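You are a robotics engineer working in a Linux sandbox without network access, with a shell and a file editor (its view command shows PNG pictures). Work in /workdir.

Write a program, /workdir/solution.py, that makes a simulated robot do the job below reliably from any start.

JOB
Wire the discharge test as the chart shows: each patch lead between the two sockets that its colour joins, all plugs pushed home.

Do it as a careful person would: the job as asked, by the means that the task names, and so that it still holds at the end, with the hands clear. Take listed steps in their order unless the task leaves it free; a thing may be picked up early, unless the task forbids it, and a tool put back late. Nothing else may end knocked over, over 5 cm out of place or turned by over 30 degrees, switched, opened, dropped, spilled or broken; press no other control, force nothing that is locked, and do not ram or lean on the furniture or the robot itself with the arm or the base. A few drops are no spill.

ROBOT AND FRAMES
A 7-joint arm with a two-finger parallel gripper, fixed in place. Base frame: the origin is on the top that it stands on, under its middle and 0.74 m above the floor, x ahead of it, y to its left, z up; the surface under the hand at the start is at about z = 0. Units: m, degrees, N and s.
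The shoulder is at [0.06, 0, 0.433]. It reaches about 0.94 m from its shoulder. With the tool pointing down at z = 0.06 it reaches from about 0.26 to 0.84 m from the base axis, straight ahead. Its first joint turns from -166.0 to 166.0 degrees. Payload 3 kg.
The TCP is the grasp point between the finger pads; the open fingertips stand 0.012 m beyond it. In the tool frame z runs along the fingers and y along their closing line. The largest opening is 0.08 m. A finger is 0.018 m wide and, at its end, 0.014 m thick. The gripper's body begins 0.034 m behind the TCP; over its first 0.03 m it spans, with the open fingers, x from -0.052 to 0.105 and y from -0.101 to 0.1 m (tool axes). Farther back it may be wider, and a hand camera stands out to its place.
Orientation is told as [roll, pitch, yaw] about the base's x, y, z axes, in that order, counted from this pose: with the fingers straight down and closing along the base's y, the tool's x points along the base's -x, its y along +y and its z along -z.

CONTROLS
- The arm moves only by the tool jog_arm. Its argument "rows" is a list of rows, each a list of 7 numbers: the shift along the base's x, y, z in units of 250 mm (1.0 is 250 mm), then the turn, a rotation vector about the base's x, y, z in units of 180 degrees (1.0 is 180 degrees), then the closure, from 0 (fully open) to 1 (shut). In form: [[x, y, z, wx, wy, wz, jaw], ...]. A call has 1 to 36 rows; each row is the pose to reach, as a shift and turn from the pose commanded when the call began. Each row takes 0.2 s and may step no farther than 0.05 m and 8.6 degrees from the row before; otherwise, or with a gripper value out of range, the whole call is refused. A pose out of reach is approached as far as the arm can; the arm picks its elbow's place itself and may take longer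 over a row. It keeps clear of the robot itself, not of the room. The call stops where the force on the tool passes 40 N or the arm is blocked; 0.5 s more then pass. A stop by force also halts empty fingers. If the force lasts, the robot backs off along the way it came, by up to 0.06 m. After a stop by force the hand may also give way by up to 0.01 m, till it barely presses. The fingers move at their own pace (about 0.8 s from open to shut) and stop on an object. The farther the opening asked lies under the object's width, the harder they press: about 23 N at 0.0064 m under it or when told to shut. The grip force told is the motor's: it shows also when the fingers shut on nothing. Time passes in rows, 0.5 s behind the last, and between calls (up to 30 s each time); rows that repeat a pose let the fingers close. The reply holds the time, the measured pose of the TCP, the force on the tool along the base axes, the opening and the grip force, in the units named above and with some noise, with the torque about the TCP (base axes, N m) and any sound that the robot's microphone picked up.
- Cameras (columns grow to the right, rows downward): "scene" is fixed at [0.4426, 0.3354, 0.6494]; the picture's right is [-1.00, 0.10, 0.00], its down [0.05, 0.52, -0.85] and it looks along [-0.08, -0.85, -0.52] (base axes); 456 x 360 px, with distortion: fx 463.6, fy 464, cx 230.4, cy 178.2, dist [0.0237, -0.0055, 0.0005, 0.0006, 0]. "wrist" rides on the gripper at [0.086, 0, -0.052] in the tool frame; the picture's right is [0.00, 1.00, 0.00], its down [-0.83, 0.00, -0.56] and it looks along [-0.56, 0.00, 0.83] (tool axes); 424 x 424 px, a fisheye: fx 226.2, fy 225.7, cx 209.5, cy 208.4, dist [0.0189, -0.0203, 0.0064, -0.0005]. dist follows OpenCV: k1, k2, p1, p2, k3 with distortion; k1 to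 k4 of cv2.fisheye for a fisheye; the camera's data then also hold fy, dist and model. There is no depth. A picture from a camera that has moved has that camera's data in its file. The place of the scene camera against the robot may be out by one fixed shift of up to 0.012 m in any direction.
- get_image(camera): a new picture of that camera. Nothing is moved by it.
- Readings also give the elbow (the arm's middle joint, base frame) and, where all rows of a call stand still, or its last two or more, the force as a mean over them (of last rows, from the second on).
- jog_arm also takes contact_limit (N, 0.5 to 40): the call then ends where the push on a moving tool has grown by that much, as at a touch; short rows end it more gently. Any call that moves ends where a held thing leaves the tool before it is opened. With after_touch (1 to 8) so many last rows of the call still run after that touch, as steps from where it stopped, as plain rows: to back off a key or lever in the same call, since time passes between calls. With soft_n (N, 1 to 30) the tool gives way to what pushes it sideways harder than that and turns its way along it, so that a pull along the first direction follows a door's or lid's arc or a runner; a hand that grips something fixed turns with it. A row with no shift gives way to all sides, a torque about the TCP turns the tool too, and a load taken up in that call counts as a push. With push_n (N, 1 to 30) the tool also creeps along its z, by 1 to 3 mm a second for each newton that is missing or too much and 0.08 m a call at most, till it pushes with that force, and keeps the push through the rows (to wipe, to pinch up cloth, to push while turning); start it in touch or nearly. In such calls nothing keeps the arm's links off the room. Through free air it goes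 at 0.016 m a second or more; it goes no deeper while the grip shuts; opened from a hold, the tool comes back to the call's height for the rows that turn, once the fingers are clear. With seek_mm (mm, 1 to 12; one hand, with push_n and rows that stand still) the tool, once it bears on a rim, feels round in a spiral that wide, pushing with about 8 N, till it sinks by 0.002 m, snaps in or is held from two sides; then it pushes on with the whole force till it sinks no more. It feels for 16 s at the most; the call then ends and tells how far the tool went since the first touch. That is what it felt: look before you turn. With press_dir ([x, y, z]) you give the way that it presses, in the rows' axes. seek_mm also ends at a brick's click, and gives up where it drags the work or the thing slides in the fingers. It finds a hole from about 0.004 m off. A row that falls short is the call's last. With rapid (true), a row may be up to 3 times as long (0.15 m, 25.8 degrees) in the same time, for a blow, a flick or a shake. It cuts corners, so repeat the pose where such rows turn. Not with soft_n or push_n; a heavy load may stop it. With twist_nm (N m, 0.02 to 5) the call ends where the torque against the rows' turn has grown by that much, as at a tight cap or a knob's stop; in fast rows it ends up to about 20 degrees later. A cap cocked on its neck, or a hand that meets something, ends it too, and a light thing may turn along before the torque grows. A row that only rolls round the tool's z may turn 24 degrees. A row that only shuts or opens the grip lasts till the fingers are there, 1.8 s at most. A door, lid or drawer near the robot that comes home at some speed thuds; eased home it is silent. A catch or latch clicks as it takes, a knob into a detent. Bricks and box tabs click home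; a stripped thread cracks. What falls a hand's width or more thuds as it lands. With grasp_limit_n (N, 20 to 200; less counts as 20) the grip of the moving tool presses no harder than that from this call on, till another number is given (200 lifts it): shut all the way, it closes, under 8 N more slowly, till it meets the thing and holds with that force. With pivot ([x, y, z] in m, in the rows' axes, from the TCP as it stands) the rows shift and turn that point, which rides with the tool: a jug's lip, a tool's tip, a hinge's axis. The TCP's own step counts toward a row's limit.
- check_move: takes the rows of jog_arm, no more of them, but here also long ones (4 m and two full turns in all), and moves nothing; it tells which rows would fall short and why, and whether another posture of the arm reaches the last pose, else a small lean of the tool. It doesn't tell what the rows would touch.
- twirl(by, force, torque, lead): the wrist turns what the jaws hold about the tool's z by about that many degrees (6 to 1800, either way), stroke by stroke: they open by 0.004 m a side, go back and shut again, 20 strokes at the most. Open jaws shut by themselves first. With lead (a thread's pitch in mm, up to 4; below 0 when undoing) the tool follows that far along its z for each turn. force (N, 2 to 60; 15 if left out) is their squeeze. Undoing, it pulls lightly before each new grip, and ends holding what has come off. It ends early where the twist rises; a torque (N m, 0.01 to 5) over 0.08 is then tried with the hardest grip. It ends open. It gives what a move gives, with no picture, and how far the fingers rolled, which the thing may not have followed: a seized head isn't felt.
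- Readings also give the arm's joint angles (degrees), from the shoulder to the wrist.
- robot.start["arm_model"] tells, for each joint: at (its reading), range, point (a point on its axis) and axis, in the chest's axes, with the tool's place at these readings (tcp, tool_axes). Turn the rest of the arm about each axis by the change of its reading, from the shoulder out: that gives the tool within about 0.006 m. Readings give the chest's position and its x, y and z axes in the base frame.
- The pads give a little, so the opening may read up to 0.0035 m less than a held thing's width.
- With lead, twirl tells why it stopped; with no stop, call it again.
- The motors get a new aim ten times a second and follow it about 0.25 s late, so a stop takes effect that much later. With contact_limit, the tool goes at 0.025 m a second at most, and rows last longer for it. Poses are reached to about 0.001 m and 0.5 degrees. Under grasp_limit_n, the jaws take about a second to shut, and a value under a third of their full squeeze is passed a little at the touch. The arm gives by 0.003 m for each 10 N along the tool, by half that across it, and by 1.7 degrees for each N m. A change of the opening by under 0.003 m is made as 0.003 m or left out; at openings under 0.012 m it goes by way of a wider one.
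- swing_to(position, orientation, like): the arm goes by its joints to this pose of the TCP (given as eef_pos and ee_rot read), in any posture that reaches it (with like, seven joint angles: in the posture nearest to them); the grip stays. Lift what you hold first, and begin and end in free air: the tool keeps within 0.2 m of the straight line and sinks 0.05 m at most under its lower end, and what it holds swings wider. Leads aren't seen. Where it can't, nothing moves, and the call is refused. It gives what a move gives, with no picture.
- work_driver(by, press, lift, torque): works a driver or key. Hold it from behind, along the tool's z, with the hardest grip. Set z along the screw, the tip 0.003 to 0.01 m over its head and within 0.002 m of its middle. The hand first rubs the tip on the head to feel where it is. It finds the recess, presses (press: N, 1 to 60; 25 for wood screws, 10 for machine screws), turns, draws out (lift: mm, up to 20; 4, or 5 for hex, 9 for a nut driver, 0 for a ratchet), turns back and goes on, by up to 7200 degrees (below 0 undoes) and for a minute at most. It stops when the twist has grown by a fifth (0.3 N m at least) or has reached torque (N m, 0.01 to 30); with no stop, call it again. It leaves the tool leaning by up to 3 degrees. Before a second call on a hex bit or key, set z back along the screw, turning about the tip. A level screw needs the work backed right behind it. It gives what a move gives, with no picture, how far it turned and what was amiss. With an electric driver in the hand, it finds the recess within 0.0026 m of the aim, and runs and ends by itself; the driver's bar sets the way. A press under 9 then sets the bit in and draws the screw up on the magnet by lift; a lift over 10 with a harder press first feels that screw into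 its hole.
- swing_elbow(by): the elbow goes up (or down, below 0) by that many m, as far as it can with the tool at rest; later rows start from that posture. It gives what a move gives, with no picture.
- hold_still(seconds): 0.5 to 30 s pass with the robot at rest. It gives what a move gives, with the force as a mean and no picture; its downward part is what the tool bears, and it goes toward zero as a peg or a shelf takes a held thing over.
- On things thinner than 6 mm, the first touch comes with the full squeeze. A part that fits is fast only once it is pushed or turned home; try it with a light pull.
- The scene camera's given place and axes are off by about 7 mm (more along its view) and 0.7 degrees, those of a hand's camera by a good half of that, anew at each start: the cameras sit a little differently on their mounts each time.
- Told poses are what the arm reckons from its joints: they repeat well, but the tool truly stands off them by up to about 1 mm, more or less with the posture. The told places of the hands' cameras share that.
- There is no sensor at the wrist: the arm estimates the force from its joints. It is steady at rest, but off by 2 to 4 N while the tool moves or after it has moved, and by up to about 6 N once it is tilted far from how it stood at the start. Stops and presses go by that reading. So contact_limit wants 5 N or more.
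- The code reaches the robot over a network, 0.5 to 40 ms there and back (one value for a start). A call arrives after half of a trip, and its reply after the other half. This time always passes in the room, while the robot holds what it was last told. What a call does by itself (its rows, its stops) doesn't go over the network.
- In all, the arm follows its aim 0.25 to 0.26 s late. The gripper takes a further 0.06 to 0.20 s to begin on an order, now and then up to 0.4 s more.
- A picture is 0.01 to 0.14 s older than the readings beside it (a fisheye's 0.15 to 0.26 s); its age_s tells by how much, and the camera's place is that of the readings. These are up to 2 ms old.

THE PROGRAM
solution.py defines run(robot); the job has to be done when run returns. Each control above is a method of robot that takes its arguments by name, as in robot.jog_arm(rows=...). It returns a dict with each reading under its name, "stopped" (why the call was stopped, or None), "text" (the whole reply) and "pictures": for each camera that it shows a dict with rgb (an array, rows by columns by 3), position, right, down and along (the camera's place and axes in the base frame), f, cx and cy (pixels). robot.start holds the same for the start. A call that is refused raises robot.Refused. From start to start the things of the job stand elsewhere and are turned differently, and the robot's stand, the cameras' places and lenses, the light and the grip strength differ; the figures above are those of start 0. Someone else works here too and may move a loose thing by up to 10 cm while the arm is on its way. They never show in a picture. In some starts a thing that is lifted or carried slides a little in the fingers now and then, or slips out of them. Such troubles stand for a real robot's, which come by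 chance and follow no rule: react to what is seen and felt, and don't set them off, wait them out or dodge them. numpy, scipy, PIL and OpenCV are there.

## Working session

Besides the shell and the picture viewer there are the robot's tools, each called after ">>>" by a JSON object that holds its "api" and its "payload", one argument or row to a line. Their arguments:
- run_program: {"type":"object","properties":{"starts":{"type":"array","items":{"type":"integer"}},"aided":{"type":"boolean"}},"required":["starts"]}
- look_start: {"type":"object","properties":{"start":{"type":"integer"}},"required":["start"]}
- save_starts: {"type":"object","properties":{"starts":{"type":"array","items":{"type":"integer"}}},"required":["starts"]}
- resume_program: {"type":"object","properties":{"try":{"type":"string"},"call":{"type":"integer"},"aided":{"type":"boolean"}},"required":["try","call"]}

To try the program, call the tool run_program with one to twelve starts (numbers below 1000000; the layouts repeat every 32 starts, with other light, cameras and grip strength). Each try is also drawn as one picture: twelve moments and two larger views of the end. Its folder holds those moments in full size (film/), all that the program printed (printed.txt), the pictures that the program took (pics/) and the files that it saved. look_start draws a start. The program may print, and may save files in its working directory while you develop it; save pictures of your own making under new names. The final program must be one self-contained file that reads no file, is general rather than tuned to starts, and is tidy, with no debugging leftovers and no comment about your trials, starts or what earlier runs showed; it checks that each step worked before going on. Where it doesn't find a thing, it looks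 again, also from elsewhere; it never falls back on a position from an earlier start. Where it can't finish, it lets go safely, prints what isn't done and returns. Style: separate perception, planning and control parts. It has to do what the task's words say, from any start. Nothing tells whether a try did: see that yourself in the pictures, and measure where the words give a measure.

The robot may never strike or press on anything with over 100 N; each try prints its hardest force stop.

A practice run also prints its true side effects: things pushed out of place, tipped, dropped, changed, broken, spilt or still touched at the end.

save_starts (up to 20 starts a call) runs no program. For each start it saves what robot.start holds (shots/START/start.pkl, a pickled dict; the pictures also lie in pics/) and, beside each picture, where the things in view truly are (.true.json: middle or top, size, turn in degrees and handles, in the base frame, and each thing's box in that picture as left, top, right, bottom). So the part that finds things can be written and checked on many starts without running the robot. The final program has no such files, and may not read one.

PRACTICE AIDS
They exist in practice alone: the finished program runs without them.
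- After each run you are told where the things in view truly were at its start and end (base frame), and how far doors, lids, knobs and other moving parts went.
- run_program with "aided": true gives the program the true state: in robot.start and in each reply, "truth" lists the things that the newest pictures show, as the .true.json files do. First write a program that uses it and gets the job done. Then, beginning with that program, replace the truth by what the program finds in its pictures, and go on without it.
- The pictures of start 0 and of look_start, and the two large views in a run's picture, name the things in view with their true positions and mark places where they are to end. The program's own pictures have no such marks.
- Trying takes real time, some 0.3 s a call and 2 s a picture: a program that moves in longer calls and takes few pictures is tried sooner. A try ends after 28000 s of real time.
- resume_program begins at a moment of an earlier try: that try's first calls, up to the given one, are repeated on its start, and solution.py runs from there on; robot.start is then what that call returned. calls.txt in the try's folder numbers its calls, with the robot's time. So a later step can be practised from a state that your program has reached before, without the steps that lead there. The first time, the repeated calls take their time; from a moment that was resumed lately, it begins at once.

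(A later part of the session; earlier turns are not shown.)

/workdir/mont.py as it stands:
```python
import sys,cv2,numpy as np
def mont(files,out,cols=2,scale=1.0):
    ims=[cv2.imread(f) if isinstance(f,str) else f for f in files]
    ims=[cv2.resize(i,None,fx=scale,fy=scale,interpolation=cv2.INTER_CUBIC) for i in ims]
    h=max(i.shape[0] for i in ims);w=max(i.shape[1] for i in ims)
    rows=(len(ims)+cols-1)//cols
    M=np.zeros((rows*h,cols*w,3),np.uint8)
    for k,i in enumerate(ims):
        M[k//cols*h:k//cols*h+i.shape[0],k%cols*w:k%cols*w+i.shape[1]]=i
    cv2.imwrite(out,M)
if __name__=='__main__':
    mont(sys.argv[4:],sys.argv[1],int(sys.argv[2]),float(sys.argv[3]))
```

```bash
cd /workdir && cat src/parts/4b_job.py
```

```text
def at(x, y, z, **turns):
    return Pose(np.array([x, y, z]), **turns)


TRAVEL_HEIGHT = 0.1     # of the empty hand's TCP between steps
CARRY_HEIGHT = 0.078    # a held plug then passes over the seated ones
DRAG_HEIGHT = 0.03
CARRY_LANE = -0.09      # the x along which plugs are carried past the boxes
LINE_UP_DISTANCE = 0.145  # from a socket: the camera then sees a held plug against the bare table
PUSH_OPENING = 0.008    # lets a plug's cord pass, but not its body
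HOME_GAP = 0.0025
MOST_STEPS = 90



def looking_down(x, y, z):
    """A pose from which the camera looks almost straight down; near the robot, it leans away from it."""
    return at(x, y, z, pitch=20.0, roll=-15.0 if y < -0.1 else 0.0)


REST_POSE = at(-0.12, 0.0, 0.3)
ROW_VIEWS = [at(-0.07, 0.0, 0.2), at(-0.1, 0.06, 0.24), at(-0.1, -0.06, 0.26, pitch=10.0)]
SOCKET_VIEWS = [at(-0.1, -0.14, 0.12), at(-0.04, -0.14, 0.1, yaw=50.0), at(-0.05, 0.0, 0.1, yaw=-25.0),
                at(-0.07, 0.0, 0.085, pitch=-15.0), at(-0.06, 0.14, 0.085), at(-0.03, 0.14, 0.1, yaw=50.0),
                *[looking_down(-0.07, y, 0.17) for y in (0.16, 0.0, -0.16)]]
CHART_VIEWS = [at(x, y, z, pitch=pitch) for y in (0.0, 0.05, -0.05) for x, z, pitch in ((0.02, 0.24, -25.0), (0.0, 0.22, -35.0))]
TABLE_VIEWS = [looking_down(-0.085, y, 0.17) for y in (-0.17, 0.0, 0.16)]
MORE_TABLE_VIEWS = [looking_down(x, y, 0.15) for x, y in ((0.03, 0.18), (-0.15, 0.15), (-0.15, 0.0), (-0.15, -0.15),
                                                          (0.03, -0.17), (0.03, 0.0))]
SEAT_VIEWS = [looking_down(0.03, y, 0.13) for y in (-0.17, -0.065, 0.06, 0.17)]


class Eyes:
    """Takes the hand camera to where it sees what the job needs to know."""

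    def __init__(self, arm):
        self.arm = arm
        self.bench = None

    def shot_from(self, pose):
        self.arm.unwind(REST_POSE)
        upright_first = [replace(pose, pitch=0.0)] if abs(self.arm.pose.pitch) < 5.0 else []
        if not self.arm.push(*upright_first, pose, step=0.04, rest=2):
            self.arm.jog([self.arm.pose] * 2)
        return self.arm.shoot()

    def view_here(self):
        return View(self.arm.shoot(), self.bench)

    def views_from(self, poses):
        """Views from these poses, taken with open jaws and from the nearer end on."""
        self.arm.rise(TRAVEL_HEIGHT)
        self.arm.opening = FULL_OPENING
        ends = [np.linalg.norm(pose.position - self.arm.pose.position) for pose in (poses[0], poses[-1])]
        return [View(self.shot_from(pose), self.bench) for pose in poses[::1 if ends[0] < ends[1] else -1]]

    def find_boxes(self):
        """Sets the arm's frame roughly: from the start's pictures, else with the hand elsewhere."""
        frame, start = find_row(self.arm.reply["pictures"]["scene"]), self.arm.pose
        for yaw in (0.0, 70.0, -70.0, 140.0):
            if frame is None:
                self.arm.push(replace(start.shifted(0.12 * UP), yaw=start.yaw + yaw), rest=2)
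                frame = find_row(self.arm.shoot("scene").picture) or find_row(self.arm.shoot().picture)
        if frame is None:
            raise Setback("the boxes weren't found")
        self.arm.frame = frame

    def measure_sockets(self):
        """Sets the bench, and the arm's frame exactly."""
        for attempt, pose in enumerate(ROW_VIEWS):
            self.arm.move(REST_POSE)
            frame = find_row_near(self.shot_from(pose).picture, self.arm.frame)
            if frame is not None:
                self.arm.frame = frame
                shift = attempt * np.array([-0.01, 0.015, 0.01])
                self.bench = measure_bench([self.shot_from(view.shifted(shift)) for view in SOCKET_VIEWS], frame)
            if self.bench is not None:
                self.arm.frame = self.bench.frame
                return
        raise Setback("the sockets couldn't be measured")

    def read_wiring(self):
        """What the chart shows, as two views of it agree."""
        readings = []
        for pose in CHART_VIEWS:
            wiring = read_chart(View(self.shot_from(pose), self.bench))
            if wiring is not None and wiring in readings:
                return wiring
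            readings.append(wiring)
        raise Setback("the chart couldn't be read")

    def survey(self, wiring, seated, closely):
        """The loose plugs and the map of the table. A plug that doesn't show is guessed from its cord."""
        sitting = [seated_plug(colour, self.bench.sockets[socket]) for colour in COLOURS for socket in seated & set(wiring[colour])]
        wanted = {colour: len(set(wiring[colour]) - seated) for colour in COLOURS}
        views = []
        for poses in (TABLE_VIEWS, MORE_TABLE_VIEWS):
            views += self.views_from(poses)
            table = TableMap(views, sitting)
            loose = {colour: table.loose_plugs(colour)[:count] for colour, count in wanted.items() if count}
            if not closely and all(len(plugs) == wanted[colour] for colour, plugs in loose.items()):
                break
        for colour, plugs in loose.items():
            for _ in range(wanted[colour] - len(plugs)):
                known = [plug.centre for plug in plugs + sitting if plug.colour == colour]
                guess = table.cord_end(colour, known[0] if known else None)
                plugs += [guess] if guess else []
        return [plug for plugs in loose.values() for plug in plugs], table

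    def seat_gaps(self, wiring):
        """For each socket that holds a plug of its colour, how far that is from home."""
        views = self.views_from(SEAT_VIEWS)
        gaps = {socket: seat_gap(views, colour, self.bench.sockets[socket]) for colour in COLOURS for socket in wiring[colour]}
        return {socket: gap for socket, gap in gaps.items() if gap is not None}


class Hand:
    """Takes, carries, lays down and plugs in; each move is checked by sight or by feel."""

    def __init__(self, arm, eyes):
        self.arm, self.eyes = arm, eyes
        self.release = None
        self.in_doubt = False

    def do(self, step):
        """Does a step. in_doubt then tells that a plug was at a socket and wasn't heard to snap in."""
        if step.by_cord:
            self.drag(step)
            return
        held = self.pick(step)
        if step.socket is None:
            self.lay_down(step.release)
        else:
            socket = self.eyes.bench.sockets[step.socket]
            self.insert(held, socket)
            self.in_doubt = not self.push_home(socket, 0.007)

    # ---- On the table

    def travel_to(self, pose, opening):
        self.arm.rise(TRAVEL_HEIGHT)
        self.arm.unwind(REST_POSE)
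        self.arm.opening = opening
        self.arm.move(replace(self.arm.pose, pitch=0.0), pose.at_height(TRAVEL_HEIGHT), pose, step=0.04, rest=2)

    def hover(self, grasp):
        """Brings the ready fingers over a grasp, and gives the map of the table seen from there."""
        self.travel_to(grasp.pose.at_height(CARRY_HEIGHT), grasp.opening)
        return TableMap([self.eyes.view_here()])

    def lower_to(self, pose):
        """Goes down to a pose, the last part gently; gives how far above it the tool stopped."""
        self.arm.move(pose.shifted(0.024 * UP), step=0.025)
        self.arm.push(pose, step=0.004, contact_limit=9.0)
        return self.arm.measured.position[2] - pose.position[2]

    def grip_at(self, pose):
        if self.lower_to(pose) > 0.0025:
            raise Setback("something was in the fingers' way")
        self.arm.set_opening(0.0)

    def check_grip(self, least=PLUG_WIDTH - 0.003, most=PLUG_WIDTH * np.sqrt(2.0)):
        if not least < self.arm.width < most:
            raise Setback(f"the jaws stand at {1000 * self.arm.width:.1f} mm")

    def let_go(self, play=0.008):
        self.arm.set_opening(min(self.arm.width + play, FULL_OPENING))
        self.release = None

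    def pick(self, step):
        """Takes a plug up; gives it as it would lie with the hand upright at the origin."""
        table = self.hover(step.grasp)
        seen = replace(step.plug, centre=step.plug.centre * [1, 1, 0] + resting_height(step.plug) * UP)
        plug = fit_plug(seen, table.evidence[seen.colour], (0.004, 0.004, 0.0, 8.0, 0.0))
        shift, turn = plug.centre - seen.centre, plug.heading - seen.heading
        if plug.score < 0.5 or np.linalg.norm(shift) > 0.006 or abs(turn) > 12.0:
            raise Setback("the plug isn't where it was seen")
        pose = step.grasp.pose.shifted(shift)
        self.grip_at(pose)
        self.check_grip()
        self.release = step.release
        offset = (plug.centre - self.arm.measured.position) @ turned(pose.yaw * UP) * [1, 0, 1]
        self.arm.move(pose.at_height(CARRY_HEIGHT), step=0.02)
        self.check_grip()
        return Plug(plug.colour, offset)

    def carry_to(self, pose):
        """Brings a held plug over a pose, keeping it away from the boxes."""
        ends = self.arm.pose.at_height(CARRY_HEIGHT), pose.at_height(CARRY_HEIGHT)
        in_lane = [end.shifted(min(CARRY_LANE - end.position[0], 0.0) * AHEAD) for end in ends]
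        self.arm.move(ends[0], *in_lane, ends[1], step=0.025)

    def lay_down(self, pose):
        self.carry_to(pose)
        self.lower_to(pose)
        self.let_go()

    def drag(self, step):
        pose = step.grasp.pose
        across = pose.position + np.outer(np.linspace(-0.005, 0.005, 11), direction(pose.yaw + 90.0))
        table = self.hover(step.grasp)
        if table.value(table.colours[step.plug.colour], across).max() < 0.4:
            raise Setback("the cord isn't where it was seen")
        self.grip_at(pose)
        self.check_grip(0.0015, CORD_WIDTH + 0.001)
        self.arm.push(pose.at_height(DRAG_HEIGHT), step.release.at_height(DRAG_HEIGHT), step=0.005, contact_limit=12.0)
        self.arm.push(self.arm.pose.at_height(PINCH_HEIGHT + 0.004), step=0.004, contact_limit=9.0)
        self.let_go()

    # ---- At the sockets

    def upright_at(self, socket):
        """The pose at a socket's middle, leant no more than the arm's reach asks."""
        return Pose(socket, roll=roll_to_reach(socket + GRIP_RISE * UP - 0.015 * AHEAD, self.arm.frame))

    def line_up(self, held, socket):
        """Looks how the plug lies in the fingers; gives the pose that puts its tip at the socket."""
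        self.arm.move(Pose(socket - LINE_UP_DISTANCE * AHEAD + GRIP_RISE * UP), step=0.02, rest=2)
        self.check_grip()
        tcp, on_edge = self.arm.measured.position, self.arm.width > 1.12 * PLUG_WIDTH
        plug = held_plug(self.eyes.view_here(), replace(held, centre=tcp + held.centre, roll=45.0 * on_edge))
        if plug.score < 0.5 or not -14.0 < plug.rise < 11.0 or tcp[2] - plug.centre[2] < 0.004:
            raise Setback("the plug lies badly in the fingers")
        tip = replace(plug, heading=0.0).along(PLUG_LENGTH / 2 + PIN_LENGTH) - tcp
        pose = replace(self.upright_at(socket), pitch=np.clip(plug.rise, -12.0, 7.0))
        return pose.shifted(-pose.axes @ FINGERS_DOWN @ tip)

    def slides_in(self, pose):
        """Moves the pin on from the socket's mouth; tells whether it went in with little force."""
        self.arm.settle(pose.shifted(-0.005 * AHEAD))
        start, free = self.arm.pose, self.arm.force[0]
        for way, most in ((0.01, 9.0), (0.014, 12.0), (0.02, 15.0)):
            if not self.arm.push(start.shifted(way * AHEAD), step=0.002, rest=2) or free - self.arm.force[0] > most:
                break
        return self.is_in(pose)

    def is_in(self, pose):
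        """Whether the tool has gone on from this pose by more than a pin that missed the hole lets it."""
        return self.arm.measured.position[0] - pose.position[0] > 0.0095

    def feels_way_in(self, pose):
        """Lets the pin feel round for the hole; tells whether it went in."""
        self.arm.settle(pose.shifted(-0.003 * AHEAD))
        self.arm.jog([self.arm.pose] * 2, push_n=10.0, seek_mm=6.0, press_dir=list(self.arm.frame.axes[:, 0]))
        return self.is_in(pose)

    def insert(self, held, socket):
        """Puts a held plug into a socket as far as its catch."""
        self.carry_to(Pose(socket - LINE_UP_DISTANCE * AHEAD))
        for attempt in (self.slides_in, self.feels_way_in, self.feels_way_in):
            pose = self.line_up(held, socket)
            self.in_doubt = True
            if attempt(pose):
                self.check_grip()
                self.let_go(0.01)
                return
            self.arm.move(self.arm.pose.shifted(-0.03 * AHEAD), step=0.01)
        raise Setback("the plug didn't go in")

    def behind(self, socket, gap):
        """The pose at which the fingers touch the back of a plug that is this far from home."""
        pose = self.upright_at(socket)
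        return pose.shifted(-0.008 * pose.axes[:, 2] - (PLUG_LENGTH + FINGER_WIDTH / 2 + gap) * AHEAD)

    def push_home(self, socket, gap):
        """Pushes the plug between the open fingers home from behind; tells whether it snapped in."""
        start = self.behind(socket, gap + 0.008)
        self.arm.settle(start)
        self.arm.set_opening(PUSH_OPENING)
        start, free = self.arm.pose, self.arm.force[0]
        for way in np.arange(0.008, gap + 0.028, 0.002):
            went = self.arm.push(start.shifted(way * AHEAD), step=0.002)
            snapped = "snap" in self.arm.reply["text"]
            if snapped or not went or free - self.arm.force[0] > 32.0:
                break
        self.arm.move(self.behind(socket, 0.008), step=0.005)
        self.let_go(0.012)
        self.arm.rise(TRAVEL_HEIGHT)
        return snapped

    def push_again(self, socket, gap):
        pose = self.behind(socket, gap + 0.008)
        self.travel_to(pose.at_height(CARRY_HEIGHT), 0.024)
        if self.lower_to(pose) > 0.003:
            raise Setback("something was in the fingers' way")
        self.push_home(socket, gap)

    def get_clear(self):
        """After a setback: lays a held plug down at its step's spot, lets go and rises."""
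        try:
            if self.release is not None and self.arm.width > 0.002:
                if self.arm.pose.position[0] > -0.06 and self.arm.pose.position[2] < CARRY_HEIGHT - 0.01:
                    self.arm.move(self.arm.pose.shifted(-0.03 * AHEAD), step=0.01)
                self.lay_down(self.release)
        except Setback as setback:
            print("Couldn't lay the plug down:", setback)
        if self.arm.opening <= PUSH_OPENING:
            self.let_go(0.012)
        self.arm.rise(TRAVEL_HEIGHT)


class Job:
    """Plans and does one step after the other, till all plugs are seen to be home."""

    def __init__(self, robot):
        self.arm = Arm(robot)
        self.eyes = Eyes(self.arm)
        self.hand = Hand(self.arm, self.eyes)
        self.wiring = None
        self.seated, self.home = set(), set()
        self.failed = []
        self.setbacks_in_a_row = 0

    def prepare(self):
        self.eyes.find_boxes()
        self.eyes.measure_sockets()
        self.wiring = self.eyes.read_wiring()

    def check_seats(self):
        """Looks which plugs are in their sockets, and pushes those again that aren't home."""
        gaps = self.eyes.seat_gaps(self.wiring)
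        self.seated = set(gaps)
        self.home = {socket for socket, gap in gaps.items() if gap < HOME_GAP}
        self.hand.in_doubt = False
        for socket in self.seated - self.home:
            self.hand.push_again(self.eyes.bench.sockets[socket], gaps[socket])

    def advance(self):
        loose, table = self.eyes.survey(self.wiring, self.seated, closely=self.setbacks_in_a_row > 1)
        step = Planner(self.eyes.bench, self.wiring, self.seated, loose, table, self.failed).next_step()
        if step is None:
            self.hand.in_doubt = True
            raise Setback("no step could be planned")
        try:
            self.hand.do(step)
        except Setback:
            self.failed = self.failed[-9:] + [step.grasp.pose]
            raise
        self.setbacks_in_a_row = 0
        if step.socket is not None:
            self.seated.add(step.socket)

    def wire(self):
        for _ in range(MOST_STEPS):
            try:
                if self.hand.in_doubt or len(self.seated) == len(SOCKET_OFFSETS):
                    self.check_seats()
                else:
                    self.advance()
            except Setback as setback:
                print("Setback:", setback)
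                self.setbacks_in_a_row += 1
                self.hand.get_clear()
            if len(self.home) == len(SOCKET_OFFSETS):
                return

    def finish(self):
        self.hand.get_clear()
        if self.eyes.bench is not None:
            self.arm.push(self.arm.pose.at_height(REST_POSE.position[2]), REST_POSE)
        undone = [colour for colour in COLOURS if self.wiring is None or not self.home.issuperset(self.wiring[colour])]
        print(f"Not done: the {', '.join(undone)} lead(s)." if undone else "All leads are wired as the chart shows.")


def run(robot):
    job = Job(robot)
    try:
        job.prepare()
        job.wire()
    except (Setback, robot.Refused) as problem:
        print("Stopped:", problem)
    job.finish()
```

```bash
cd /workdir && cat src/parts/2a_view.py src/parts/2b_sockets.py src/parts/2c_wrist.py
```

```text
# ======================================================================================
# Perception
# ======================================================================================


class Camera:
    """A camera's place and lens, in a given frame and with a correction of its mount."""

    def __init__(self, picture, frame=Frame(), mount=np.zeros(6)):
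        axes = np.array([picture["right"], picture["down"], picture["along"]])
        self.position = frame.from_base(np.asarray(picture["position"]) + mount[:3] @ axes)
        self.axes = turned(mount[3:]).T @ axes @ frame.axes
        self.focal = np.array([picture["f"], picture.get("fy", picture["f"])])
        self.middle = np.array([picture["cx"], picture["cy"]])
        self.fisheye = picture.get("model") == "fisheye"
        self.distortion = np.asarray(picture.get("dist", np.zeros(5)))

    def fisheye_radius(self, angle):
        return angle * np.polyval([*self.distortion[3::-1], 1.0], angle ** 2)

    def project(self, points):
        """The column and row at which each point shows."""
        local = (points - self.position) @ self.axes.T
        across, depth = local[..., :2], local[..., 2:]
        if self.fisheye:
            radius = np.maximum(np.linalg.norm(across, axis=-1, keepdims=True), 1e-9)
            flat = across / radius * self.fisheye_radius(np.minimum(np.arctan2(radius, depth), 1.3))
        else:
            k1, k2, _, _, k3 = self.distortion
            flat = across / np.maximum(depth, 1e-3)
            flat = flat * np.polyval([k3, k2, k1, 1.0], np.minimum((flat ** 2).sum(-1, keepdims=True), 1.0))
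        return flat * self.focal + self.middle

    def sample(self, image, points):
        """The picture's values at these points (0 outside it), for a 2-D array of points."""
        pixels = self.project(points).astype(np.float32)
        return cv2.remap(image, pixels[..., 0], pixels[..., 1], cv2.INTER_LINEAR)


def balanced(rgb, usable=True):
    """The picture divided by the colour of its plain grey parts."""
    image = rgb.astype(np.float32) + 4.0
    level = image.mean(2)
    plain = usable & (np.ptp(image, axis=2) < 0.35 * level)
    plain &= level > np.percentile(level[plain], 35)
    return image / np.median(image[plain], axis=0)


# ---- The row of boxes ----------------------------------------------------------------


def box_colour_maps(rgb):
    """How much each pixel looks like the blue, the white, the yellow and the dark box."""
    image = balanced(rgb)
    red, green, blue = np.moveaxis(np.log(image), 2, 0)
    level = np.log(image.mean(2))
    grey = ramp(np.abs(red - blue) + np.abs(red - green), 0.45, 0.25)
    return np.stack([ramp(blue - red, 0.35, 0.7),
                     grey * ramp(level, -0.05, 0.3),
                     ramp(green - blue, 0.5, 1.0) * ramp(red - green, 0.9, 0.6),
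                     grey * ramp(level, -0.3, -0.6)])


def row_pattern():
    """Points (x, y, z, box, weight) that should (1) or should not (-1) show a box's colour."""
    points = []
    for box, across in itertools.product(range(4), np.linspace(-0.048, 0.048, 7)):
        y = (1.5 - box) * BOX_PITCH + across
        for x in np.linspace(0.008, 0.085, 6):
            on_dial = box == 2 and abs(across) < 0.04 and 0.03 < x < 0.08
            points.append((x, y, BOX_HEIGHT, 1 if on_dial else box, 1))
        if box != 1:
            points += [(0.0, y, z, box, 1) for z in (0.012, 0.025, 0.04, 0.055)]
            points += [(x, y, z, box, -1) for x, z in ((-0.015, 0.0), (-0.03, 0.0), (0.11, BOX_HEIGHT))]
    return np.array(points)


def pattern_scores(camera, maps, pattern, places):
    """How well a pattern fits the colour maps at each place (x, y, heading); 1 is best."""
    places = np.atleast_2d(places)
    flat = (pattern[:, 0] + 1j * pattern[:, 1]) * np.exp(1j * np.radians(places[:, 2:]))
    points = np.stack(np.broadcast_arrays(places[:, :1] + flat.real, places[:, 1:2] + flat.imag, pattern[:, 2]), -1)
    pixels = camera.project(points)
    layer = np.broadcast_to(pattern[:, 3], flat.shape)
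    values = map_coordinates(maps, [layer, pixels[..., 1], pixels[..., 0]], order=1)
    return values @ pattern[:, 4] / np.maximum(pattern[:, 4], 0).sum()


def best_place(camera, maps, pattern, places):
    """The place (x, y, heading) near one of the given ones where a pattern fits best, and its score."""
    rough = pattern_scores(camera, maps, pattern[pattern[:, 4] > 0][::11], places)
    places = places[np.argsort(-rough)[:3000]]
    fits = []
    for place in places[np.argsort(-pattern_scores(camera, maps, pattern, places))[:6]]:
        simplex = place + np.vstack([np.zeros(3), np.diag([0.01, 0.01, 3.0])])
        fits.append(minimize(lambda p: -pattern_scores(camera, maps, pattern, p)[0], place, method="Nelder-Mead",
                             options={"initial_simplex": simplex, "xatol": 0.01, "fatol": 1e-3}))
    best = min(fits, key=lambda fit: fit.fun)
    return best.x, -best.fun


def find_row(picture):
    """The bench frame, to a centimetre or two, or None if the picture doesn't show the boxes."""
    places = grid(np.arange(-0.2, 0.9, 0.025), np.arange(-0.8, 0.8, 0.025), np.arange(0.0, 360.0, 8.0))
    place, score = best_place(Camera(picture), box_colour_maps(picture["rgb"]), row_pattern(), places)
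    return Frame(*place) if score > 0.5 else None


def find_row_near(picture, frame):
    """A better bench frame from a close picture, or None if it shows no boxes near this one."""
    places = grid(np.arange(-0.06, 0.061, 0.01), np.arange(-0.06, 0.061, 0.01), np.arange(-8.0, 9.0, 2.0))
    place, score = best_place(Camera(picture, frame), box_colour_maps(picture["rgb"]), row_pattern(), places)
    return Frame(*frame.to_base(place * [1, 1, 0])[:2], frame.heading + place[2]) if score > 0.45 else None


# ---- The sockets, and the hand camera's mount -----------------------------------------

PATCH_PIXEL = 1.0 / 3000.0


def find_collar(camera, rgb, guess, reach):
    """The pixel that shows the middle of a socket's collar within reach of the guess, or None."""
    rim = int(0.0125 / PATCH_PIXEL)
    half = rim + int(reach / PATCH_PIXEL)
    steps = np.arange(-half, half + 1) * PATCH_PIXEL
    patch = camera.sample(rgb, guess + steps[:, None, None] * UP + steps[None, :, None] * LEFT).astype(np.float32)
    logs = np.log(patch + 12.0)

    radius = np.hypot(*np.mgrid[-rim:rim + 1, -rim:rim + 1]) * PATCH_PIXEL
    means, spread = [], 0.003
    for inner, outer in ((0.004, 0.0075), (0.0095, 0.012)):
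        ring = ((radius > inner) & (radius < outer)).astype(np.float32)
        means.append(cv2.filter2D(logs, -1, ring / ring.sum()))
        spread = spread + (cv2.filter2D(logs ** 2, -1, ring / ring.sum()) - means[-1] ** 2).sum(2)
    contrast = means[0] - means[1]
    scores = ((contrast ** 2).sum(2) / spread)[rim:-rim, rim:-rim]
    if scores.max() < 5.0:
        return None
    row, column = np.array(np.unravel_index(scores.argmax(), scores.shape)) + rim

    collar = cv2.GaussianBlur(patch @ (contrast[row, column] / np.exp(means[1][row, column])), (0, 0), 1.5)
    angles = np.linspace(0.0, 2.0 * np.pi, 48, endpoint=False)
    spokes = np.column_stack([np.ones_like(angles), np.sin(angles), np.cos(angles)])
    radii = np.arange(0.0057, 0.0116, 0.0001) / PATCH_PIXEL
    for _ in range(2):
        values = map_coordinates(collar, [row + spokes[:, 1:2] * radii, column + spokes[:, 2:] * radii], order=1)
        fall = np.maximum(-np.gradient(values, axis=1), 0.0) ** 3
        edge = fall @ radii / (fall.sum(1) + 1e-12)
        circle = np.linalg.lstsq(spokes, edge, rcond=None)[0]
        row, column = row + circle[1], column + circle[2]
    if np.std(edge - spokes @ circle) * PATCH_PIXEL > 0.0004 or abs(circle[0] * PATCH_PIXEL - 0.0085) > 0.001:
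        return None
    return camera.project(guess + PATCH_PIXEL * ((row - half) * UP + (column - half) * LEFT))


def measure_bench(shots, frame):
    """Fits the bench frame, the sockets and the camera's mount to the collars seen in the shots.

    Gives None unless enough collars were seen and they all agree."""
    spread = np.array([0.02, 0.02, 4.0, 0.0005, *[0.0005] * 8, *[0.004] * 3, *[0.6] * 3])

    def bench_of(change):
        change = change * spread
        sockets = np.column_stack([np.zeros(8), SOCKET_OFFSETS + change[4:12], np.full(8, SOCKET_HEIGHT + change[3])])
        return Bench(Frame(*(frame.origin[:2] + change[:2]), frame.heading + change[2]), sockets, change[12:])

    def misfit(change):
        bench = bench_of(change)
        shown = np.array([Camera(shot.picture, bench.frame, bench.mount).project(bench.sockets) for shot in shots])
        return np.concatenate([(shown[pictures, sockets] - pixels).ravel() / 0.4, change])

    change = np.zeros(len(spread))
    for reach in (0.02, 0.005):
        bench, seen = bench_of(change), []
        for index, shot in enumerate(shots):
            camera = Camera(shot.picture, bench.frame, bench.mount)
            for socket in np.flatnonzero(np.linalg.norm(bench.sockets - camera.position, axis=1) < 0.27):
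                pixel = find_collar(camera, shot.picture["rgb"], bench.sockets[socket], reach)
                if pixel is not None:
                    seen.append((index, socket, pixel))
        if len(seen) < 10:
            return None
        pictures, sockets, pixels = map(np.array, zip(*seen))
        for loss in ("soft_l1", "cauchy"):
            change = least_squares(misfit, change, loss=loss, f_scale=2.0).x
    agreeing = np.linalg.norm(misfit(change)[:2 * len(seen)].reshape(-1, 2), axis=1) < 3.0
    if agreeing.sum() < 18 or len(set(sockets[agreeing])) < 6:
        return None
    return bench_of(change)


# ---- Pictures of the hand camera -------------------------------------------------------


def disc(width):
    size = 2 * int(width / 2) + 1
    return cv2.getStructuringElement(cv2.MORPH_ELLIPSE, (size, size))


def rays_hit_box(origin, rays, box):
    with np.errstate(divide="ignore", invalid="ignore"):
        first, second = (box[0] - origin) / rays, (box[1] - origin) / rays
    return np.maximum(np.minimum(first, second).max(-1), 0.0) < np.maximum(first, second).min(-1)


class View(Camera):
    """A picture of the hand camera, with what each pixel may show and the leads' colours in it."""

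    def __init__(self, shot, bench):
        super().__init__(shot.picture, bench.frame, bench.mount)
        self.rgb = shot.picture["rgb"]
        rays, off_axis = self.pixel_rays()
        self.clear = (off_axis < 1.08) & ~self.shows_hand(rays, shot, bench.frame)
        self.before_table = (off_axis < 1.08) & self.shows_table(rays, bench.frame)
        self.table = self.clear & self.before_table
        self.colours = self.lead_colours()

    def pixels_for(self, size):
        """How many pixels a thing of this size spans on the table below the camera."""
        return size * self.focal[0] / max(self.position[2], 0.12)

    def on_table(self, colour):
        """A colour's map for things on the table; a gleam on a black plug is filled in."""
        seen = self.colours[colour] * self.table
        if colour != "black":
            return seen
        return np.maximum(seen, cv2.morphologyEx(seen, cv2.MORPH_CLOSE, disc(self.pixels_for(0.011)), borderValue=0))

    def pixel_rays(self):
        rows, columns = np.indices(self.rgb.shape[:2])
        flat = (np.dstack([columns, rows]) - self.middle) / self.focal
        radius = np.maximum(np.linalg.norm(flat, axis=2, keepdims=True), 1e-9)
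        angles = np.linspace(0.0, 1.4, 200)
        angle = np.interp(radius, self.fisheye_radius(angles), angles)
        return np.dstack([flat / radius * np.sin(angle), np.cos(angle)]) @ self.axes, angle[..., 0]

    def shows_hand(self, rays, shot, frame):
        origin = (frame.to_base(self.position) - shot.tcp) @ shot.tool_axes
        rays = rays @ frame.axes.T @ shot.tool_axes
        inner = shot.opening / 2
        parts = [np.array([[-0.05, -1.0, -0.1], [0.02, 1.0, -0.027]])]
        for low, high in (([-0.011, inner - 0.001, -0.014], [0.011, inner + 0.017, 0.0135]),
                          ([-0.013, inner + 0.002, -0.034], [0.013, inner + 0.034, -0.002])):
            parts += [np.array([low, high]), np.array([low, high]) * [1, -1, 1]]
        return np.any([rays_hit_box(origin, rays, part) for part in parts], axis=0)

    def shows_table(self, rays, frame):
        spots = self.position[:2] + rays[..., :2] * self.position[2] / np.maximum(-rays[..., 2:], 1e-6)
        hidden = rays_hit_box(frame.to_base(self.position), rays @ frame.axes.T, ROBOT_PLATE + [[0, 0, 0.05], [0, 0, 0]])
        for box in (ROW_OF_BOXES, RAIL):
            hidden |= rays_hit_box(self.position, rays, box + [[-0.002], [0.002]])
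        return (distance_to_box(spots, WORK_AREA) < 0.0) & ~hidden

    def lead_colours(self):
        """For each lead's colour, how much each pixel looks like it (0 to 1)."""
        image = balanced(self.rgb, self.table if self.table.mean() > 0.1 else self.clear)
        image = cv2.GaussianBlur(image, (0, 0), 0.5)
        red, green, blue = np.moveaxis(image, 2, 0)
        level = image.mean(2)
        floor = np.maximum(image.max(2), 0.25)
        maps = {"red": ramp((red - 1.35 * np.maximum(green, blue)) / floor, 0.0, 0.5),
                "yellow": ramp((np.minimum(red, 1.3 * green) - blue) / floor, 0.2, 0.75) * ramp(green / red, 0.5, 0.62),
                "blue": ramp((blue - np.maximum(red, green)) / floor, 0.12, 0.5)}
        coloured = cv2.dilate(np.max(list(maps.values()), axis=0), disc(self.pixels_for(0.005)))
        light = cv2.morphologyEx(cv2.medianBlur(level, 5), cv2.MORPH_CLOSE, np.ones((61, 61), np.uint8))
        maps["black"] = ramp(level / np.minimum(light, 1.1), 0.75, 0.45) * ramp(coloured, 0.6, 0.3)
        return maps


# ---- The chart -------------------------------------------------------------------------

CHART_UP = np.array([np.sin(np.radians(28.5)), 0.0, np.cos(np.radians(28.5))])
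CHART_PITCH = 0.0987
CHART_TERMINALS = np.array([(1.5 - k // 2) * CHART_PITCH + (0.5 - k % 2) * 0.0455 for k in range(8)])


def chart_pattern():
    """Points inside (1) and just outside (-1) the chart's drawings of the coloured boxes."""
    points = []
    for box in (0, 2, 3):
        for across, up in grid(np.linspace(-0.048, 0.048, 13), np.linspace(0.162, 0.259, 13)):
            inside = abs(across) < 0.043 and 0.167 < up < 0.254
            points.append((*(up * CHART_UP + ((1.5 - box) * CHART_PITCH + across) * LEFT), box, 1 if inside else -1))
    return np.array(points)


def read_chart(view):
    """For each colour the two sockets that the chart joins with it, or None if it can't be read."""
    places = grid(np.arange(0.05, 0.35, 0.015), np.arange(-0.3, 0.3, 0.015), np.arange(-30.0, 31.0, 5.0))
    place, score = best_place(view, box_colour_maps(view.rgb) * view.clear, chart_pattern(), places)
    across, up = np.linspace(-0.01, 0.01, 21), np.linspace(0.15, 0.16, 6)
    wiring = {colour: [] for colour in COLOURS}
    for socket, terminal in enumerate(CHART_TERMINALS):
        points = Frame(*place).to_base((terminal + across)[:, None, None] * LEFT + up[:, None] * CHART_UP)
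        match = {colour: view.sample(view.colours[colour] * view.clear, points).mean(1).max() for colour in COLOURS}
        colour = max(match, key=match.get)
        if match[colour] > 0.4:
            wiring[colour].append(socket)
    return wiring if score > 0.35 and all(len(pair) == 2 for pair in wiring.values()) else None
```

```bash
cd /workdir && cat src/parts/2d_plugs.py; cat lib.py; cat ed.py; cat t_plan.py; cat src/x1.py; ls runs shots
```

```text
# ---- Plugs and cords -------------------------------------------------------------------


def plug_parts():
    """The corners of a plug's convex parts in its own axes: body, sleeve and the cord's start."""
    def tube(*rings):
        return np.array([(x, *(width / 2 * direction(angle)[:2])) for x, width in rings for angle in range(0, 360, 30)])

    back, corner = -PLUG_LENGTH / 2, np.array([PLUG_LENGTH, PLUG_WIDTH, PLUG_WIDTH]) / 2
    faces = corner - PLUG_BEVEL * (1.0 - np.eye(3))
    return [np.vstack([grid(*np.column_stack([-face, face])) for face in faces]),
            tube((back, 0.0095), (back - SLEEVE_LENGTH, 0.0055)),
            tube((back - SLEEVE_LENGTH, CORD_WIDTH), (back - SLEEVE_LENGTH - 0.008, CORD_WIDTH))]


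PLUG_PARTS = plug_parts()


def outline_distance(view, plug, pixels):
    """How many pixels each of these lies outside the plug's outline (below 0 inside it)."""
    distances, axes = [], plug.axes
    for part in PLUG_PARTS:
        corners = view.project(plug.centre + part @ axes.T)
        hull = corners[cv2.convexHull(corners.astype(np.float32), returnPoints=False).ravel()]
        normals = (np.roll(hull, -1, axis=0) - hull) @ np.array([[0.0, -1.0], [1.0, 0.0]])
        normals /= np.linalg.norm(normals, axis=1, keepdims=True) + 1e-9
        distances.append((pixels @ normals.T - (hull * normals).sum(1)).max(1))
    return np.min(distances, axis=0)


def pixels_round(view, plug, margin):
    """The pixels on a plug and within a margin (m) round it."""
    reach = max(3.0, margin * view.focal[0] / np.linalg.norm(plug.centre - view.position))
    corners = view.project(plug.centre + np.vstack(PLUG_PARTS[:2]) @ plug.axes.T)
    size = np.array(view.rgb.shape[1::-1])
    low, high = np.clip([corners.min(0) - reach, corners.max(0) + reach], 0, size).astype(int)
    pixels = grid(np.arange(low[0], high[0]), np.arange(low[1], high[1]))
    return pixels[outline_distance(view, plug, pixels) < reach]


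def fit_plug(plug, evidence, spread):
    """Fits a plug's outline to pictures, and scores the fit (1 is best, 0 if too little shows).

    evidence holds (view, how much each pixel has the plug's colour, which pixels count).
    spread tells how far the plug may be from the guess: along its pin, across it, in height,
    in heading and in rise; a 0 keeps that figure."""
    spread = np.array([*spread, 0.7])
    free, guess = spread > 0, plug

    def changed(values):
        change = np.zeros(6)
        change[free] = values * spread[free]
        centre = guess.centre + turned(guess.heading * UP) @ change[:3]
        return replace(guess, centre=centre, heading=guess.heading + change[3], rise=guess.rise + change[4]), change[5]

    def misfit(values):
        candidate, swell = changed(values)
        errors = [(0.5 - 0.5 * np.tanh(outline_distance(view, candidate, pixels) - swell) - seen) * weight
                  for view, pixels, seen, weight in patches]
        return np.concatenate([*errors, values])

    values = np.zeros(free.sum())
    for margin in (0.006, 0.004):
        patches = []
        for view, colour, counts in evidence:
            pixels = pixels_round(view, plug, margin)
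            counted = pixels[counts[pixels[:, 1], pixels[:, 0]]]
            if len(counted) > max(60, 0.4 * len(pixels)):
                patches.append((view, counted, colour[counted[:, 1], counted[:, 0]], 8.0 / len(pixels) ** 0.25))
        if not patches:
            return replace(plug, score=0.0)
        values = least_squares(misfit, values, max_nfev=15, xtol=1e-3, ftol=1e-3).x
        plug, swell = changed(values)

    scores = []
    for view, pixels, seen, _ in patches:
        distance = outline_distance(view, plug, pixels) - swell
        inside, outside = seen[distance < -1.0], seen[distance > 1.0]
        scores.append(inside.mean() - outside.mean() if min(len(inside), len(outside)) > 10 else 0.0)
    return replace(plug, score=float(np.mean(sorted(scores)[-2:])))


def seated_plug(colour, socket):
    """A plug as it sits in the socket at this place."""
    return Plug(colour, socket - PLUG_LENGTH / 2 * AHEAD)


def seat_gap(views, colour, socket):
    """How far the plug in a socket is from home, or None if the views show no plug there."""
    home = seated_plug(colour, socket)
    views = sorted(views, key=lambda view: abs(view.position[1] - socket[1]))[:2]
    evidence = [(view, view.on_table(colour), view.table) for view in views]
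    fits = [fit_plug(replace(home, centre=home.along(-gap)), evidence, (0.005, 0.0007, 0.0, 1.5, 0.0)) for gap in (0.001, 0.01)]
    best = max(fits, key=lambda fit: fit.score)
    gap = home.centre[0] - best.centre[0]
    return gap if best.score > 0.55 and abs(best.centre[1] - socket[1]) < 0.003 and -0.004 < gap < PIN_LENGTH else None


def held_plug(view, guess):
    """How a plug lies between the fingers, given a guess. A slight rise is taken for none."""
    counts = view.table if guess.colour == "black" else view.before_table
    evidence = [(view, view.colours[guess.colour], counts)]
    fits = [fit_plug(replace(guess, centre=guess.centre + shift * UP), evidence, (0.0, 0.001, 0.002, 1.5, 5.0))
            for shift in (0.0, -0.004, 0.004)]
    plug = max(fits, key=lambda fit: fit.score)
    return fit_plug(replace(plug, rise=0.0), evidence, (0.0, 0.001, 0.002, 1.5, 0.0)) if abs(plug.rise) < 4.5 else plug


class Cord:
    """The points of a cord, each with its heading and with the way along the cord from a plug."""

    def __init__(self, points, start):
        tree = cKDTree(points)
        points = np.array([points[near].mean(0) for near in tree.query_ball_point(points, 0.005)]).reshape(-1, 2)
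        self.points = np.vstack([start[:2], np.unique(np.round(points / 0.003), axis=0) * 0.003])
        offsets = (self.points[:, None] - self.points) @ [1, 1j]
        gaps = np.abs(offsets)
        _, self.previous = dijkstra(gaps + 6.0 * np.maximum(gaps - 0.012, 0.0), indices=0, return_predecessors=True)
        self.lengths = np.array([np.linalg.norm(np.diff(self.way(index), axis=0), axis=1).sum() for index in range(len(gaps))])
        near = gaps < 0.014
        spread = (near * offsets ** 2).sum(1)
        self.headings = np.degrees(np.angle(spread)) / 2
        straight = np.abs(spread) > 0.8 * (near * gaps ** 2).sum(1)
        self.is_plain = straight & (near.sum(1) >= 7) & (np.abs((near * offsets).sum(1)) < 0.003 * near.sum(1))

    def way(self, index):
        indices = [index]
        while indices[-1] > 0:
            indices.append(self.previous[indices[-1]])
        return self.points[indices]

    def course(self, index):
        """Evenly spaced points from this one back to the plug."""
        way = self.way(index)
        gone = np.append(0.0, np.cumsum(np.linalg.norm(np.diff(way, axis=0), axis=1)))
        marks = np.linspace(0.0, gone[-1], 2 + int(gone[-1] / 0.045))
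        return np.column_stack([np.interp(marks, gone, coordinate) for coordinate in way.T])


class TableMap:
    """The table from above, pieced together from views: where each lead's colour shows."""

    CELL = 0.0015

    def __init__(self, views, seated=()):
        self.views = views
        self.x, self.y = (np.arange(low, high, self.CELL) for low, high in WORK_AREA.T)
        points = grid(self.x, self.y, [0.004]).reshape(len(self.x), len(self.y), 3)
        self.points = points[..., :2]
        usable = [view.table & ~self.pixels_of(view, seated) for view in views]
        steepness = np.array([(view.sample(mask.astype(np.float32), points) > 0.99) * view.position[2]
                              / np.linalg.norm(points - view.position, axis=2) for view, mask in zip(views, usable)])
        self.seen = steepness.max(0) > 0.4
        self.evidence, self.colours = {}, {}
        for colour in COLOURS:
            images = [view.on_table(colour) for view in views]
            layers = np.array([view.sample(image, points) for view, image in zip(views, images)])
            self.colours[colour] = np.take_along_axis(layers, steepness.argmax(0)[None], 0)[0] * self.seen
            self.evidence[colour] = [(view, image, mask & ~self.covered(view, colour))
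                                     for view, image, mask in zip(views, images, usable)]

    @staticmethod
    def pixels_of(view, plugs):
        mask = np.zeros(view.table.shape, bool)
        for plug in plugs:
            pixels = pixels_round(view, plug, 0.003)
            mask[pixels[:, 1], pixels[:, 0]] = True
        return mask

    @staticmethod
    def covered(view, colour):
        """The pixels that show another coloured lead, which may hide one of this colour."""
        return np.any([view.colours[other] > 0.4 for other in COLOURS if other not in (colour, "black")], axis=0)

    def value(self, layer, points):
        cells = (points[..., :2] - WORK_AREA[0]) / self.CELL
        return map_coordinates(layer, [cells[..., 0], cells[..., 1]], order=1)

    def cord_points(self, colours):
        return self.points[np.any([self.colours[colour] > 0.5 for colour in colours], axis=0)]

    def trace_cord(self, plug):
        return Cord(self.cord_points([plug.colour]), plug.centre)

    def plug_guesses(self, colour):
        """Places and headings, best first, at which the map shows something like a plug."""
        layer = self.colours[colour]
        kernel = disc(0.011 / self.CELL).astype(np.float32)
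        spots = self.points[::2, ::2][cv2.filter2D(layer, -1, kernel / kernel.sum())[::2, ::2] > 0.6]
        headings = np.arange(-180.0, 180.0, 12.0)

        def values(along, across):
            offsets = (grid(along, across) @ [1, 1j]) * np.exp(1j * np.radians(headings))[:, None]
            return self.value(layer, spots[:, None, None] + np.dstack([offsets.real, offsets.imag]))

        scores = (values(np.linspace(-0.014, 0.014, 6), [-0.004, 0.0, 0.004]).mean(2)
                  - values(np.linspace(-0.02, 0.024, 7), [-0.012, 0.012]).mean(2)
                  - 0.3 * values([0.022, 0.026], [-0.004, 0.0, 0.004]).mean(2)
                  + 0.2 * values([-0.022, -0.027], [-0.002, 0.0, 0.002]).max(2)
                  + 0.2 * values([-0.045], np.linspace(-0.015, 0.015, 13)).max(2)
                  - 0.2 * values([0.045], np.linspace(-0.012, 0.012, 11)).max(2))
        guesses = []
        while len(guesses) < 4 and scores.size and scores.max() > 0.7:
            spot, heading = np.unravel_index(scores.argmax(), scores.shape)
            guesses.append(Plug(colour, np.append(spots[spot], PLUG_WIDTH / 2), headings[heading]))
            scores[np.linalg.norm(spots - spots[spot], axis=1) < 0.012] = 0.0
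        return guesses

    def loose_plugs(self, colour):
        """The plugs of this colour that lie on the table, the surest first."""
        fits = [fit_plug(guess, self.evidence[colour], (0.006, 0.006, 0.002, 15.0, 2.5))
                for guess in self.plug_guesses(colour)]
        plugs = []
        for fit in sorted(fits, key=lambda plug: -plug.score):
            if fit.score > 0.6 and all(np.linalg.norm(fit.centre - plug.centre) > 0.0125 for plug in plugs):
                plugs.append(fit)
        return plugs

    def cord_end(self, colour, start):
        """A guess at a plug that doesn't show: the end of its cord that is farthest from start."""
        points = self.cord_points([colour])
        if len(points) < 40:
            return None
        cord = Cord(points, points[0] if start is None else start)
        return Plug(colour, np.append(cord.points[cord.lengths.argmax()], PLUG_WIDTH / 2))
import pickle,glob,time,sys,numpy as np
from mont import mont
DBG={}
for _f in sorted(glob.glob('/workdir/src/parts/*.py')): exec(compile(open(_f).read(),_f,'exec'))
GS=[0,2,3,4,5,7,9,11,13,14]
def gathered(s):
    o,h,out=pickle.load(open(f'runs/012_start{s}/gather.pkl','rb'))
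    return Frame(o[0],o[1],h),[(x[0],Shot(*x[1:5]),x[5]) for x in out]
def bgr(a): return np.ascontiguousarray(a[...,::-1])
def bench_for(s):
    o,h,S,m=pickle.load(open('v/benches.pkl','rb'))[s];return Bench(Frame(o[0],o[1],h),S,m)
def true_plugs(truth,b):
    out=[]
    for x in truth:
        if 'plug' in x['name']:
            h=wrapped(x['yaw']+90-b.frame.heading);rise=x['tilt']-90
            out.append(Plug(x['name'].split()[0],b.frame.from_base(np.array(x['centre']))-.0105*direction(h),h,rise))
    return out
def show_map(M,plugs=(),truth=()):
    C=M.colours
    m=np.dstack([C['blue']+C['black'],C['yellow']+C['black'],C['red']+C['yellow']+C['black']])
    m=(np.clip(m,0,1)*200).astype(np.uint8);m[~M.seen]=(0,50,0);m=np.ascontiguousarray(m[::-1,::-1])
    px=lambda p:(int((M.y[-1]-p[1])/M.CELL),int((M.x[-1]-p[0])/M.CELL))
    for p in plugs: cv2.arrowedLine(m,px(p.along(-.016)),px(p.along(.036)),(0,255,0),1)
    for p in truth: cv2.circle(m,px(p.centre),2,(255,0,255),-1)
    return m
def crop(view,plug,img=None,half=40,k=4,outline=True):
    c=view.project(plug.centre).astype(int);im=bgr(view.rgb) if img is None else cv2.cvtColor((img*255).astype(np.uint8),cv2.COLOR_GRAY2BGR)
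    im=cv2.copyMakeBorder(im,300,300,300,300,0)[c[1]-half+300:c[1]+half+300,c[0]-half+300:c[0]+half+300]
    im=cv2.resize(im,None,fx=k,fy=k,interpolation=cv2.INTER_CUBIC)
    if outline:
      for part in PLUG_PARTS:
        q=(view.project(plug.centre+part@plug.axes.T)-c+half+.5)*k-.5
        cv2.polylines(im,[cv2.convexHull((q*16).astype(np.int32))],True,(0,255,0),1,cv2.LINE_AA,4)
    return im
import json,os
class Run:
    def __init__(s,name):
        s.d=glob.glob(f'runs/{name}')[0];b,s.meta,s.surveys=pickle.load(open(s.d+'/meta.pkl','rb'))
        s.files=sorted(glob.glob(s.d+'/pics/*.png'),key=lambda f:int(os.path.basename(f).split('_')[0]))[2:]
        s.bench=Bench(Frame(b[0][0],b[0][1],b[1]),b[2],b[3])
    def shot(s,p):
        "p counts from 1 as in the log"
        n,pic,tcp,ax,op,tr=s.meta[p-1];f=s.files[p-1]
        return Shot({**pic,'rgb':cv2.imread(f)[...,::-1].copy()},tcp,ax,op)
    def view(s,p): return View(s.shot(p),s.bench)
    def truth(s,p): return true_plugs(s.meta[p-1][5] or [],s.bench)
    def tcp(s,p): return s.bench.frame.from_base(s.meta[p-1][2])
def mm(v): return np.round(np.array(v)*1000,1).tolist()
def pd(p): return f"{p.colour[:3]}{mm(p.centre)}h{p.heading:.0f}r{p.rise:.0f}s{p.score:.2f}"
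P='/workdir/src/parts/'
def sub(f,a,b,n=1):
    import glob
    f=f if '/' in f else glob.glob(P+f+'*')[0]
    s=open(f).read();assert a in s,(f,a);open(f,'w').write(s.replace(a,b,n))
def between(f,a,b,new):
    "replaces from the start of a up to (not including) b"
    import glob
    f=f if '/' in f else glob.glob(P+f+'*')[0]
    s=open(f).read();i=s.index(a);j=s.index(b,i+1) if b else len(s);open(f,'w').write(s[:i]+new+s[j:])
exec(open('lib.py').read())
W={'red': [1, 2], 'yellow': [3, 4], 'blue': [5, 6], 'black': [0, 7]}
def desc(st):
    if st is None: return None
    f=lambda v:np.round(np.array(v[:2])*1000).astype(int).tolist()
    return f"{st.plug.colour} {f(st.plug.centre)} h{st.plug.heading:.0f} grasp {f(st.grasp.pose.position)} y{st.grasp.pose.yaw:.0f} o{st.grasp.opening*1000:.0f} c{st.grasp.cost:.1f} -> "+(f"socket {st.socket}" if st.socket is not None else f"{f(st.release.position)} y{st.release.yaw:.0f}")+(' CORD' if st.by_cord else '')+f" cost {st.cost:.1f}"
if __name__=='__main__':
  ims=[]
  for s in GS:
    f,o=gathered(s);b=bench_for(s)
    M=TableMap([View(x[1],b) for x in o[8:11]])
    loose=[p for c in COLOURS for p in M.loose_plugs(c)[:2]];seated=set();print('start',s)
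    im=show_map(M,loose);px=lambda p:(int((M.y[-1]-p[1])/M.CELL),int((M.x[-1]-p[0])/M.CELL))
    for k in range(25):
        t=time.time();st=Planner(b,W,seated,loose,M,[]).next_step();print('   ',desc(st),round(time.time()-t,1))
        if st is None:break
        loose=[p for p in loose if p is not st.plug]
        if st.by_cord:
            cv2.arrowedLine(im,px(st.grasp.pose.position),px(st.release.position),(255,0,255),2)
            loose.append(replace(st.plug,centre=np.array([-.12,np.sign(st.plug.centre[1])*.2,.0065]) if st.plug.colour=='black' else st.plug.centre-.05*AHEAD))
        elif st.socket is not None: seated.add(st.socket)
        else: loose.append(replace(st.plug,centre=st.release.position-GRIP_RISE*UP,heading=0))
        if len(seated)==8:break
    ims.append(im)
  mont(ims,'v/a.png',3,1)
def run(robot):
    import pickle
    job=Job(robot);job.eyes.find_boxes();job.eyes.measure_sockets();arm=job.arm;b=job.eyes.bench
    pickle.dump((b.frame.origin,b.frame.heading,b.sockets,b.mount),open('bench.pkl','wb'))
    arm.move(at(-.07,-.12,.1));arm.set_opening(.012)
    def check(*targets):
        position,axes=arm.aim;poses=arm.path(targets,.04)
        rows=[[*((arm.frame.to_base(p.position)-position)/.25),*(Rotation.from_matrix(arm.frame.axes@p.axes@axes.T).as_rotvec()/np.pi),.85] for p in poses]
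        return robot.check_move(rows=np.array(rows).tolist())
    r=check(at(-.03,-.2175,.045));print(list(r),r['text'][:400]);print('shoulder',b.frame.from_base(SHOULDER).round(3),round(b.frame.heading))
    for x in (-.02,-.04,-.06,-.09,-.145):
        for roll in (0,-5,-10,-15,-20,-25,-30):
            p=Pose(np.array([x,-.2175,.036]),roll=roll);p=p.shifted(-.0095*p.axes[:,2])
            t=check(p.shifted(.05*LEFT),p)['text']
            if 'short' not in t or 'no row' in t.lower(): break
        print(x,roll,end='; ')
runs:
002_start1
003_start10
004_start10
005_start10
006_start10
007_start10
008_start10
009_start10
010_start10
011_start10
012_start0
012_start11
012_start13
012_start14
012_start2
012_start3
012_start4
012_start5
012_start7
012_start9
013_start0
014_start0
014_start5
015_start0
016_start0
016_start13
016_start5
016_start7
017_start12
017_start13
017_start15
017_start4

shots:
0
1
10
11
12
13
14
15
2
3
4
5
6
7
8
9
```

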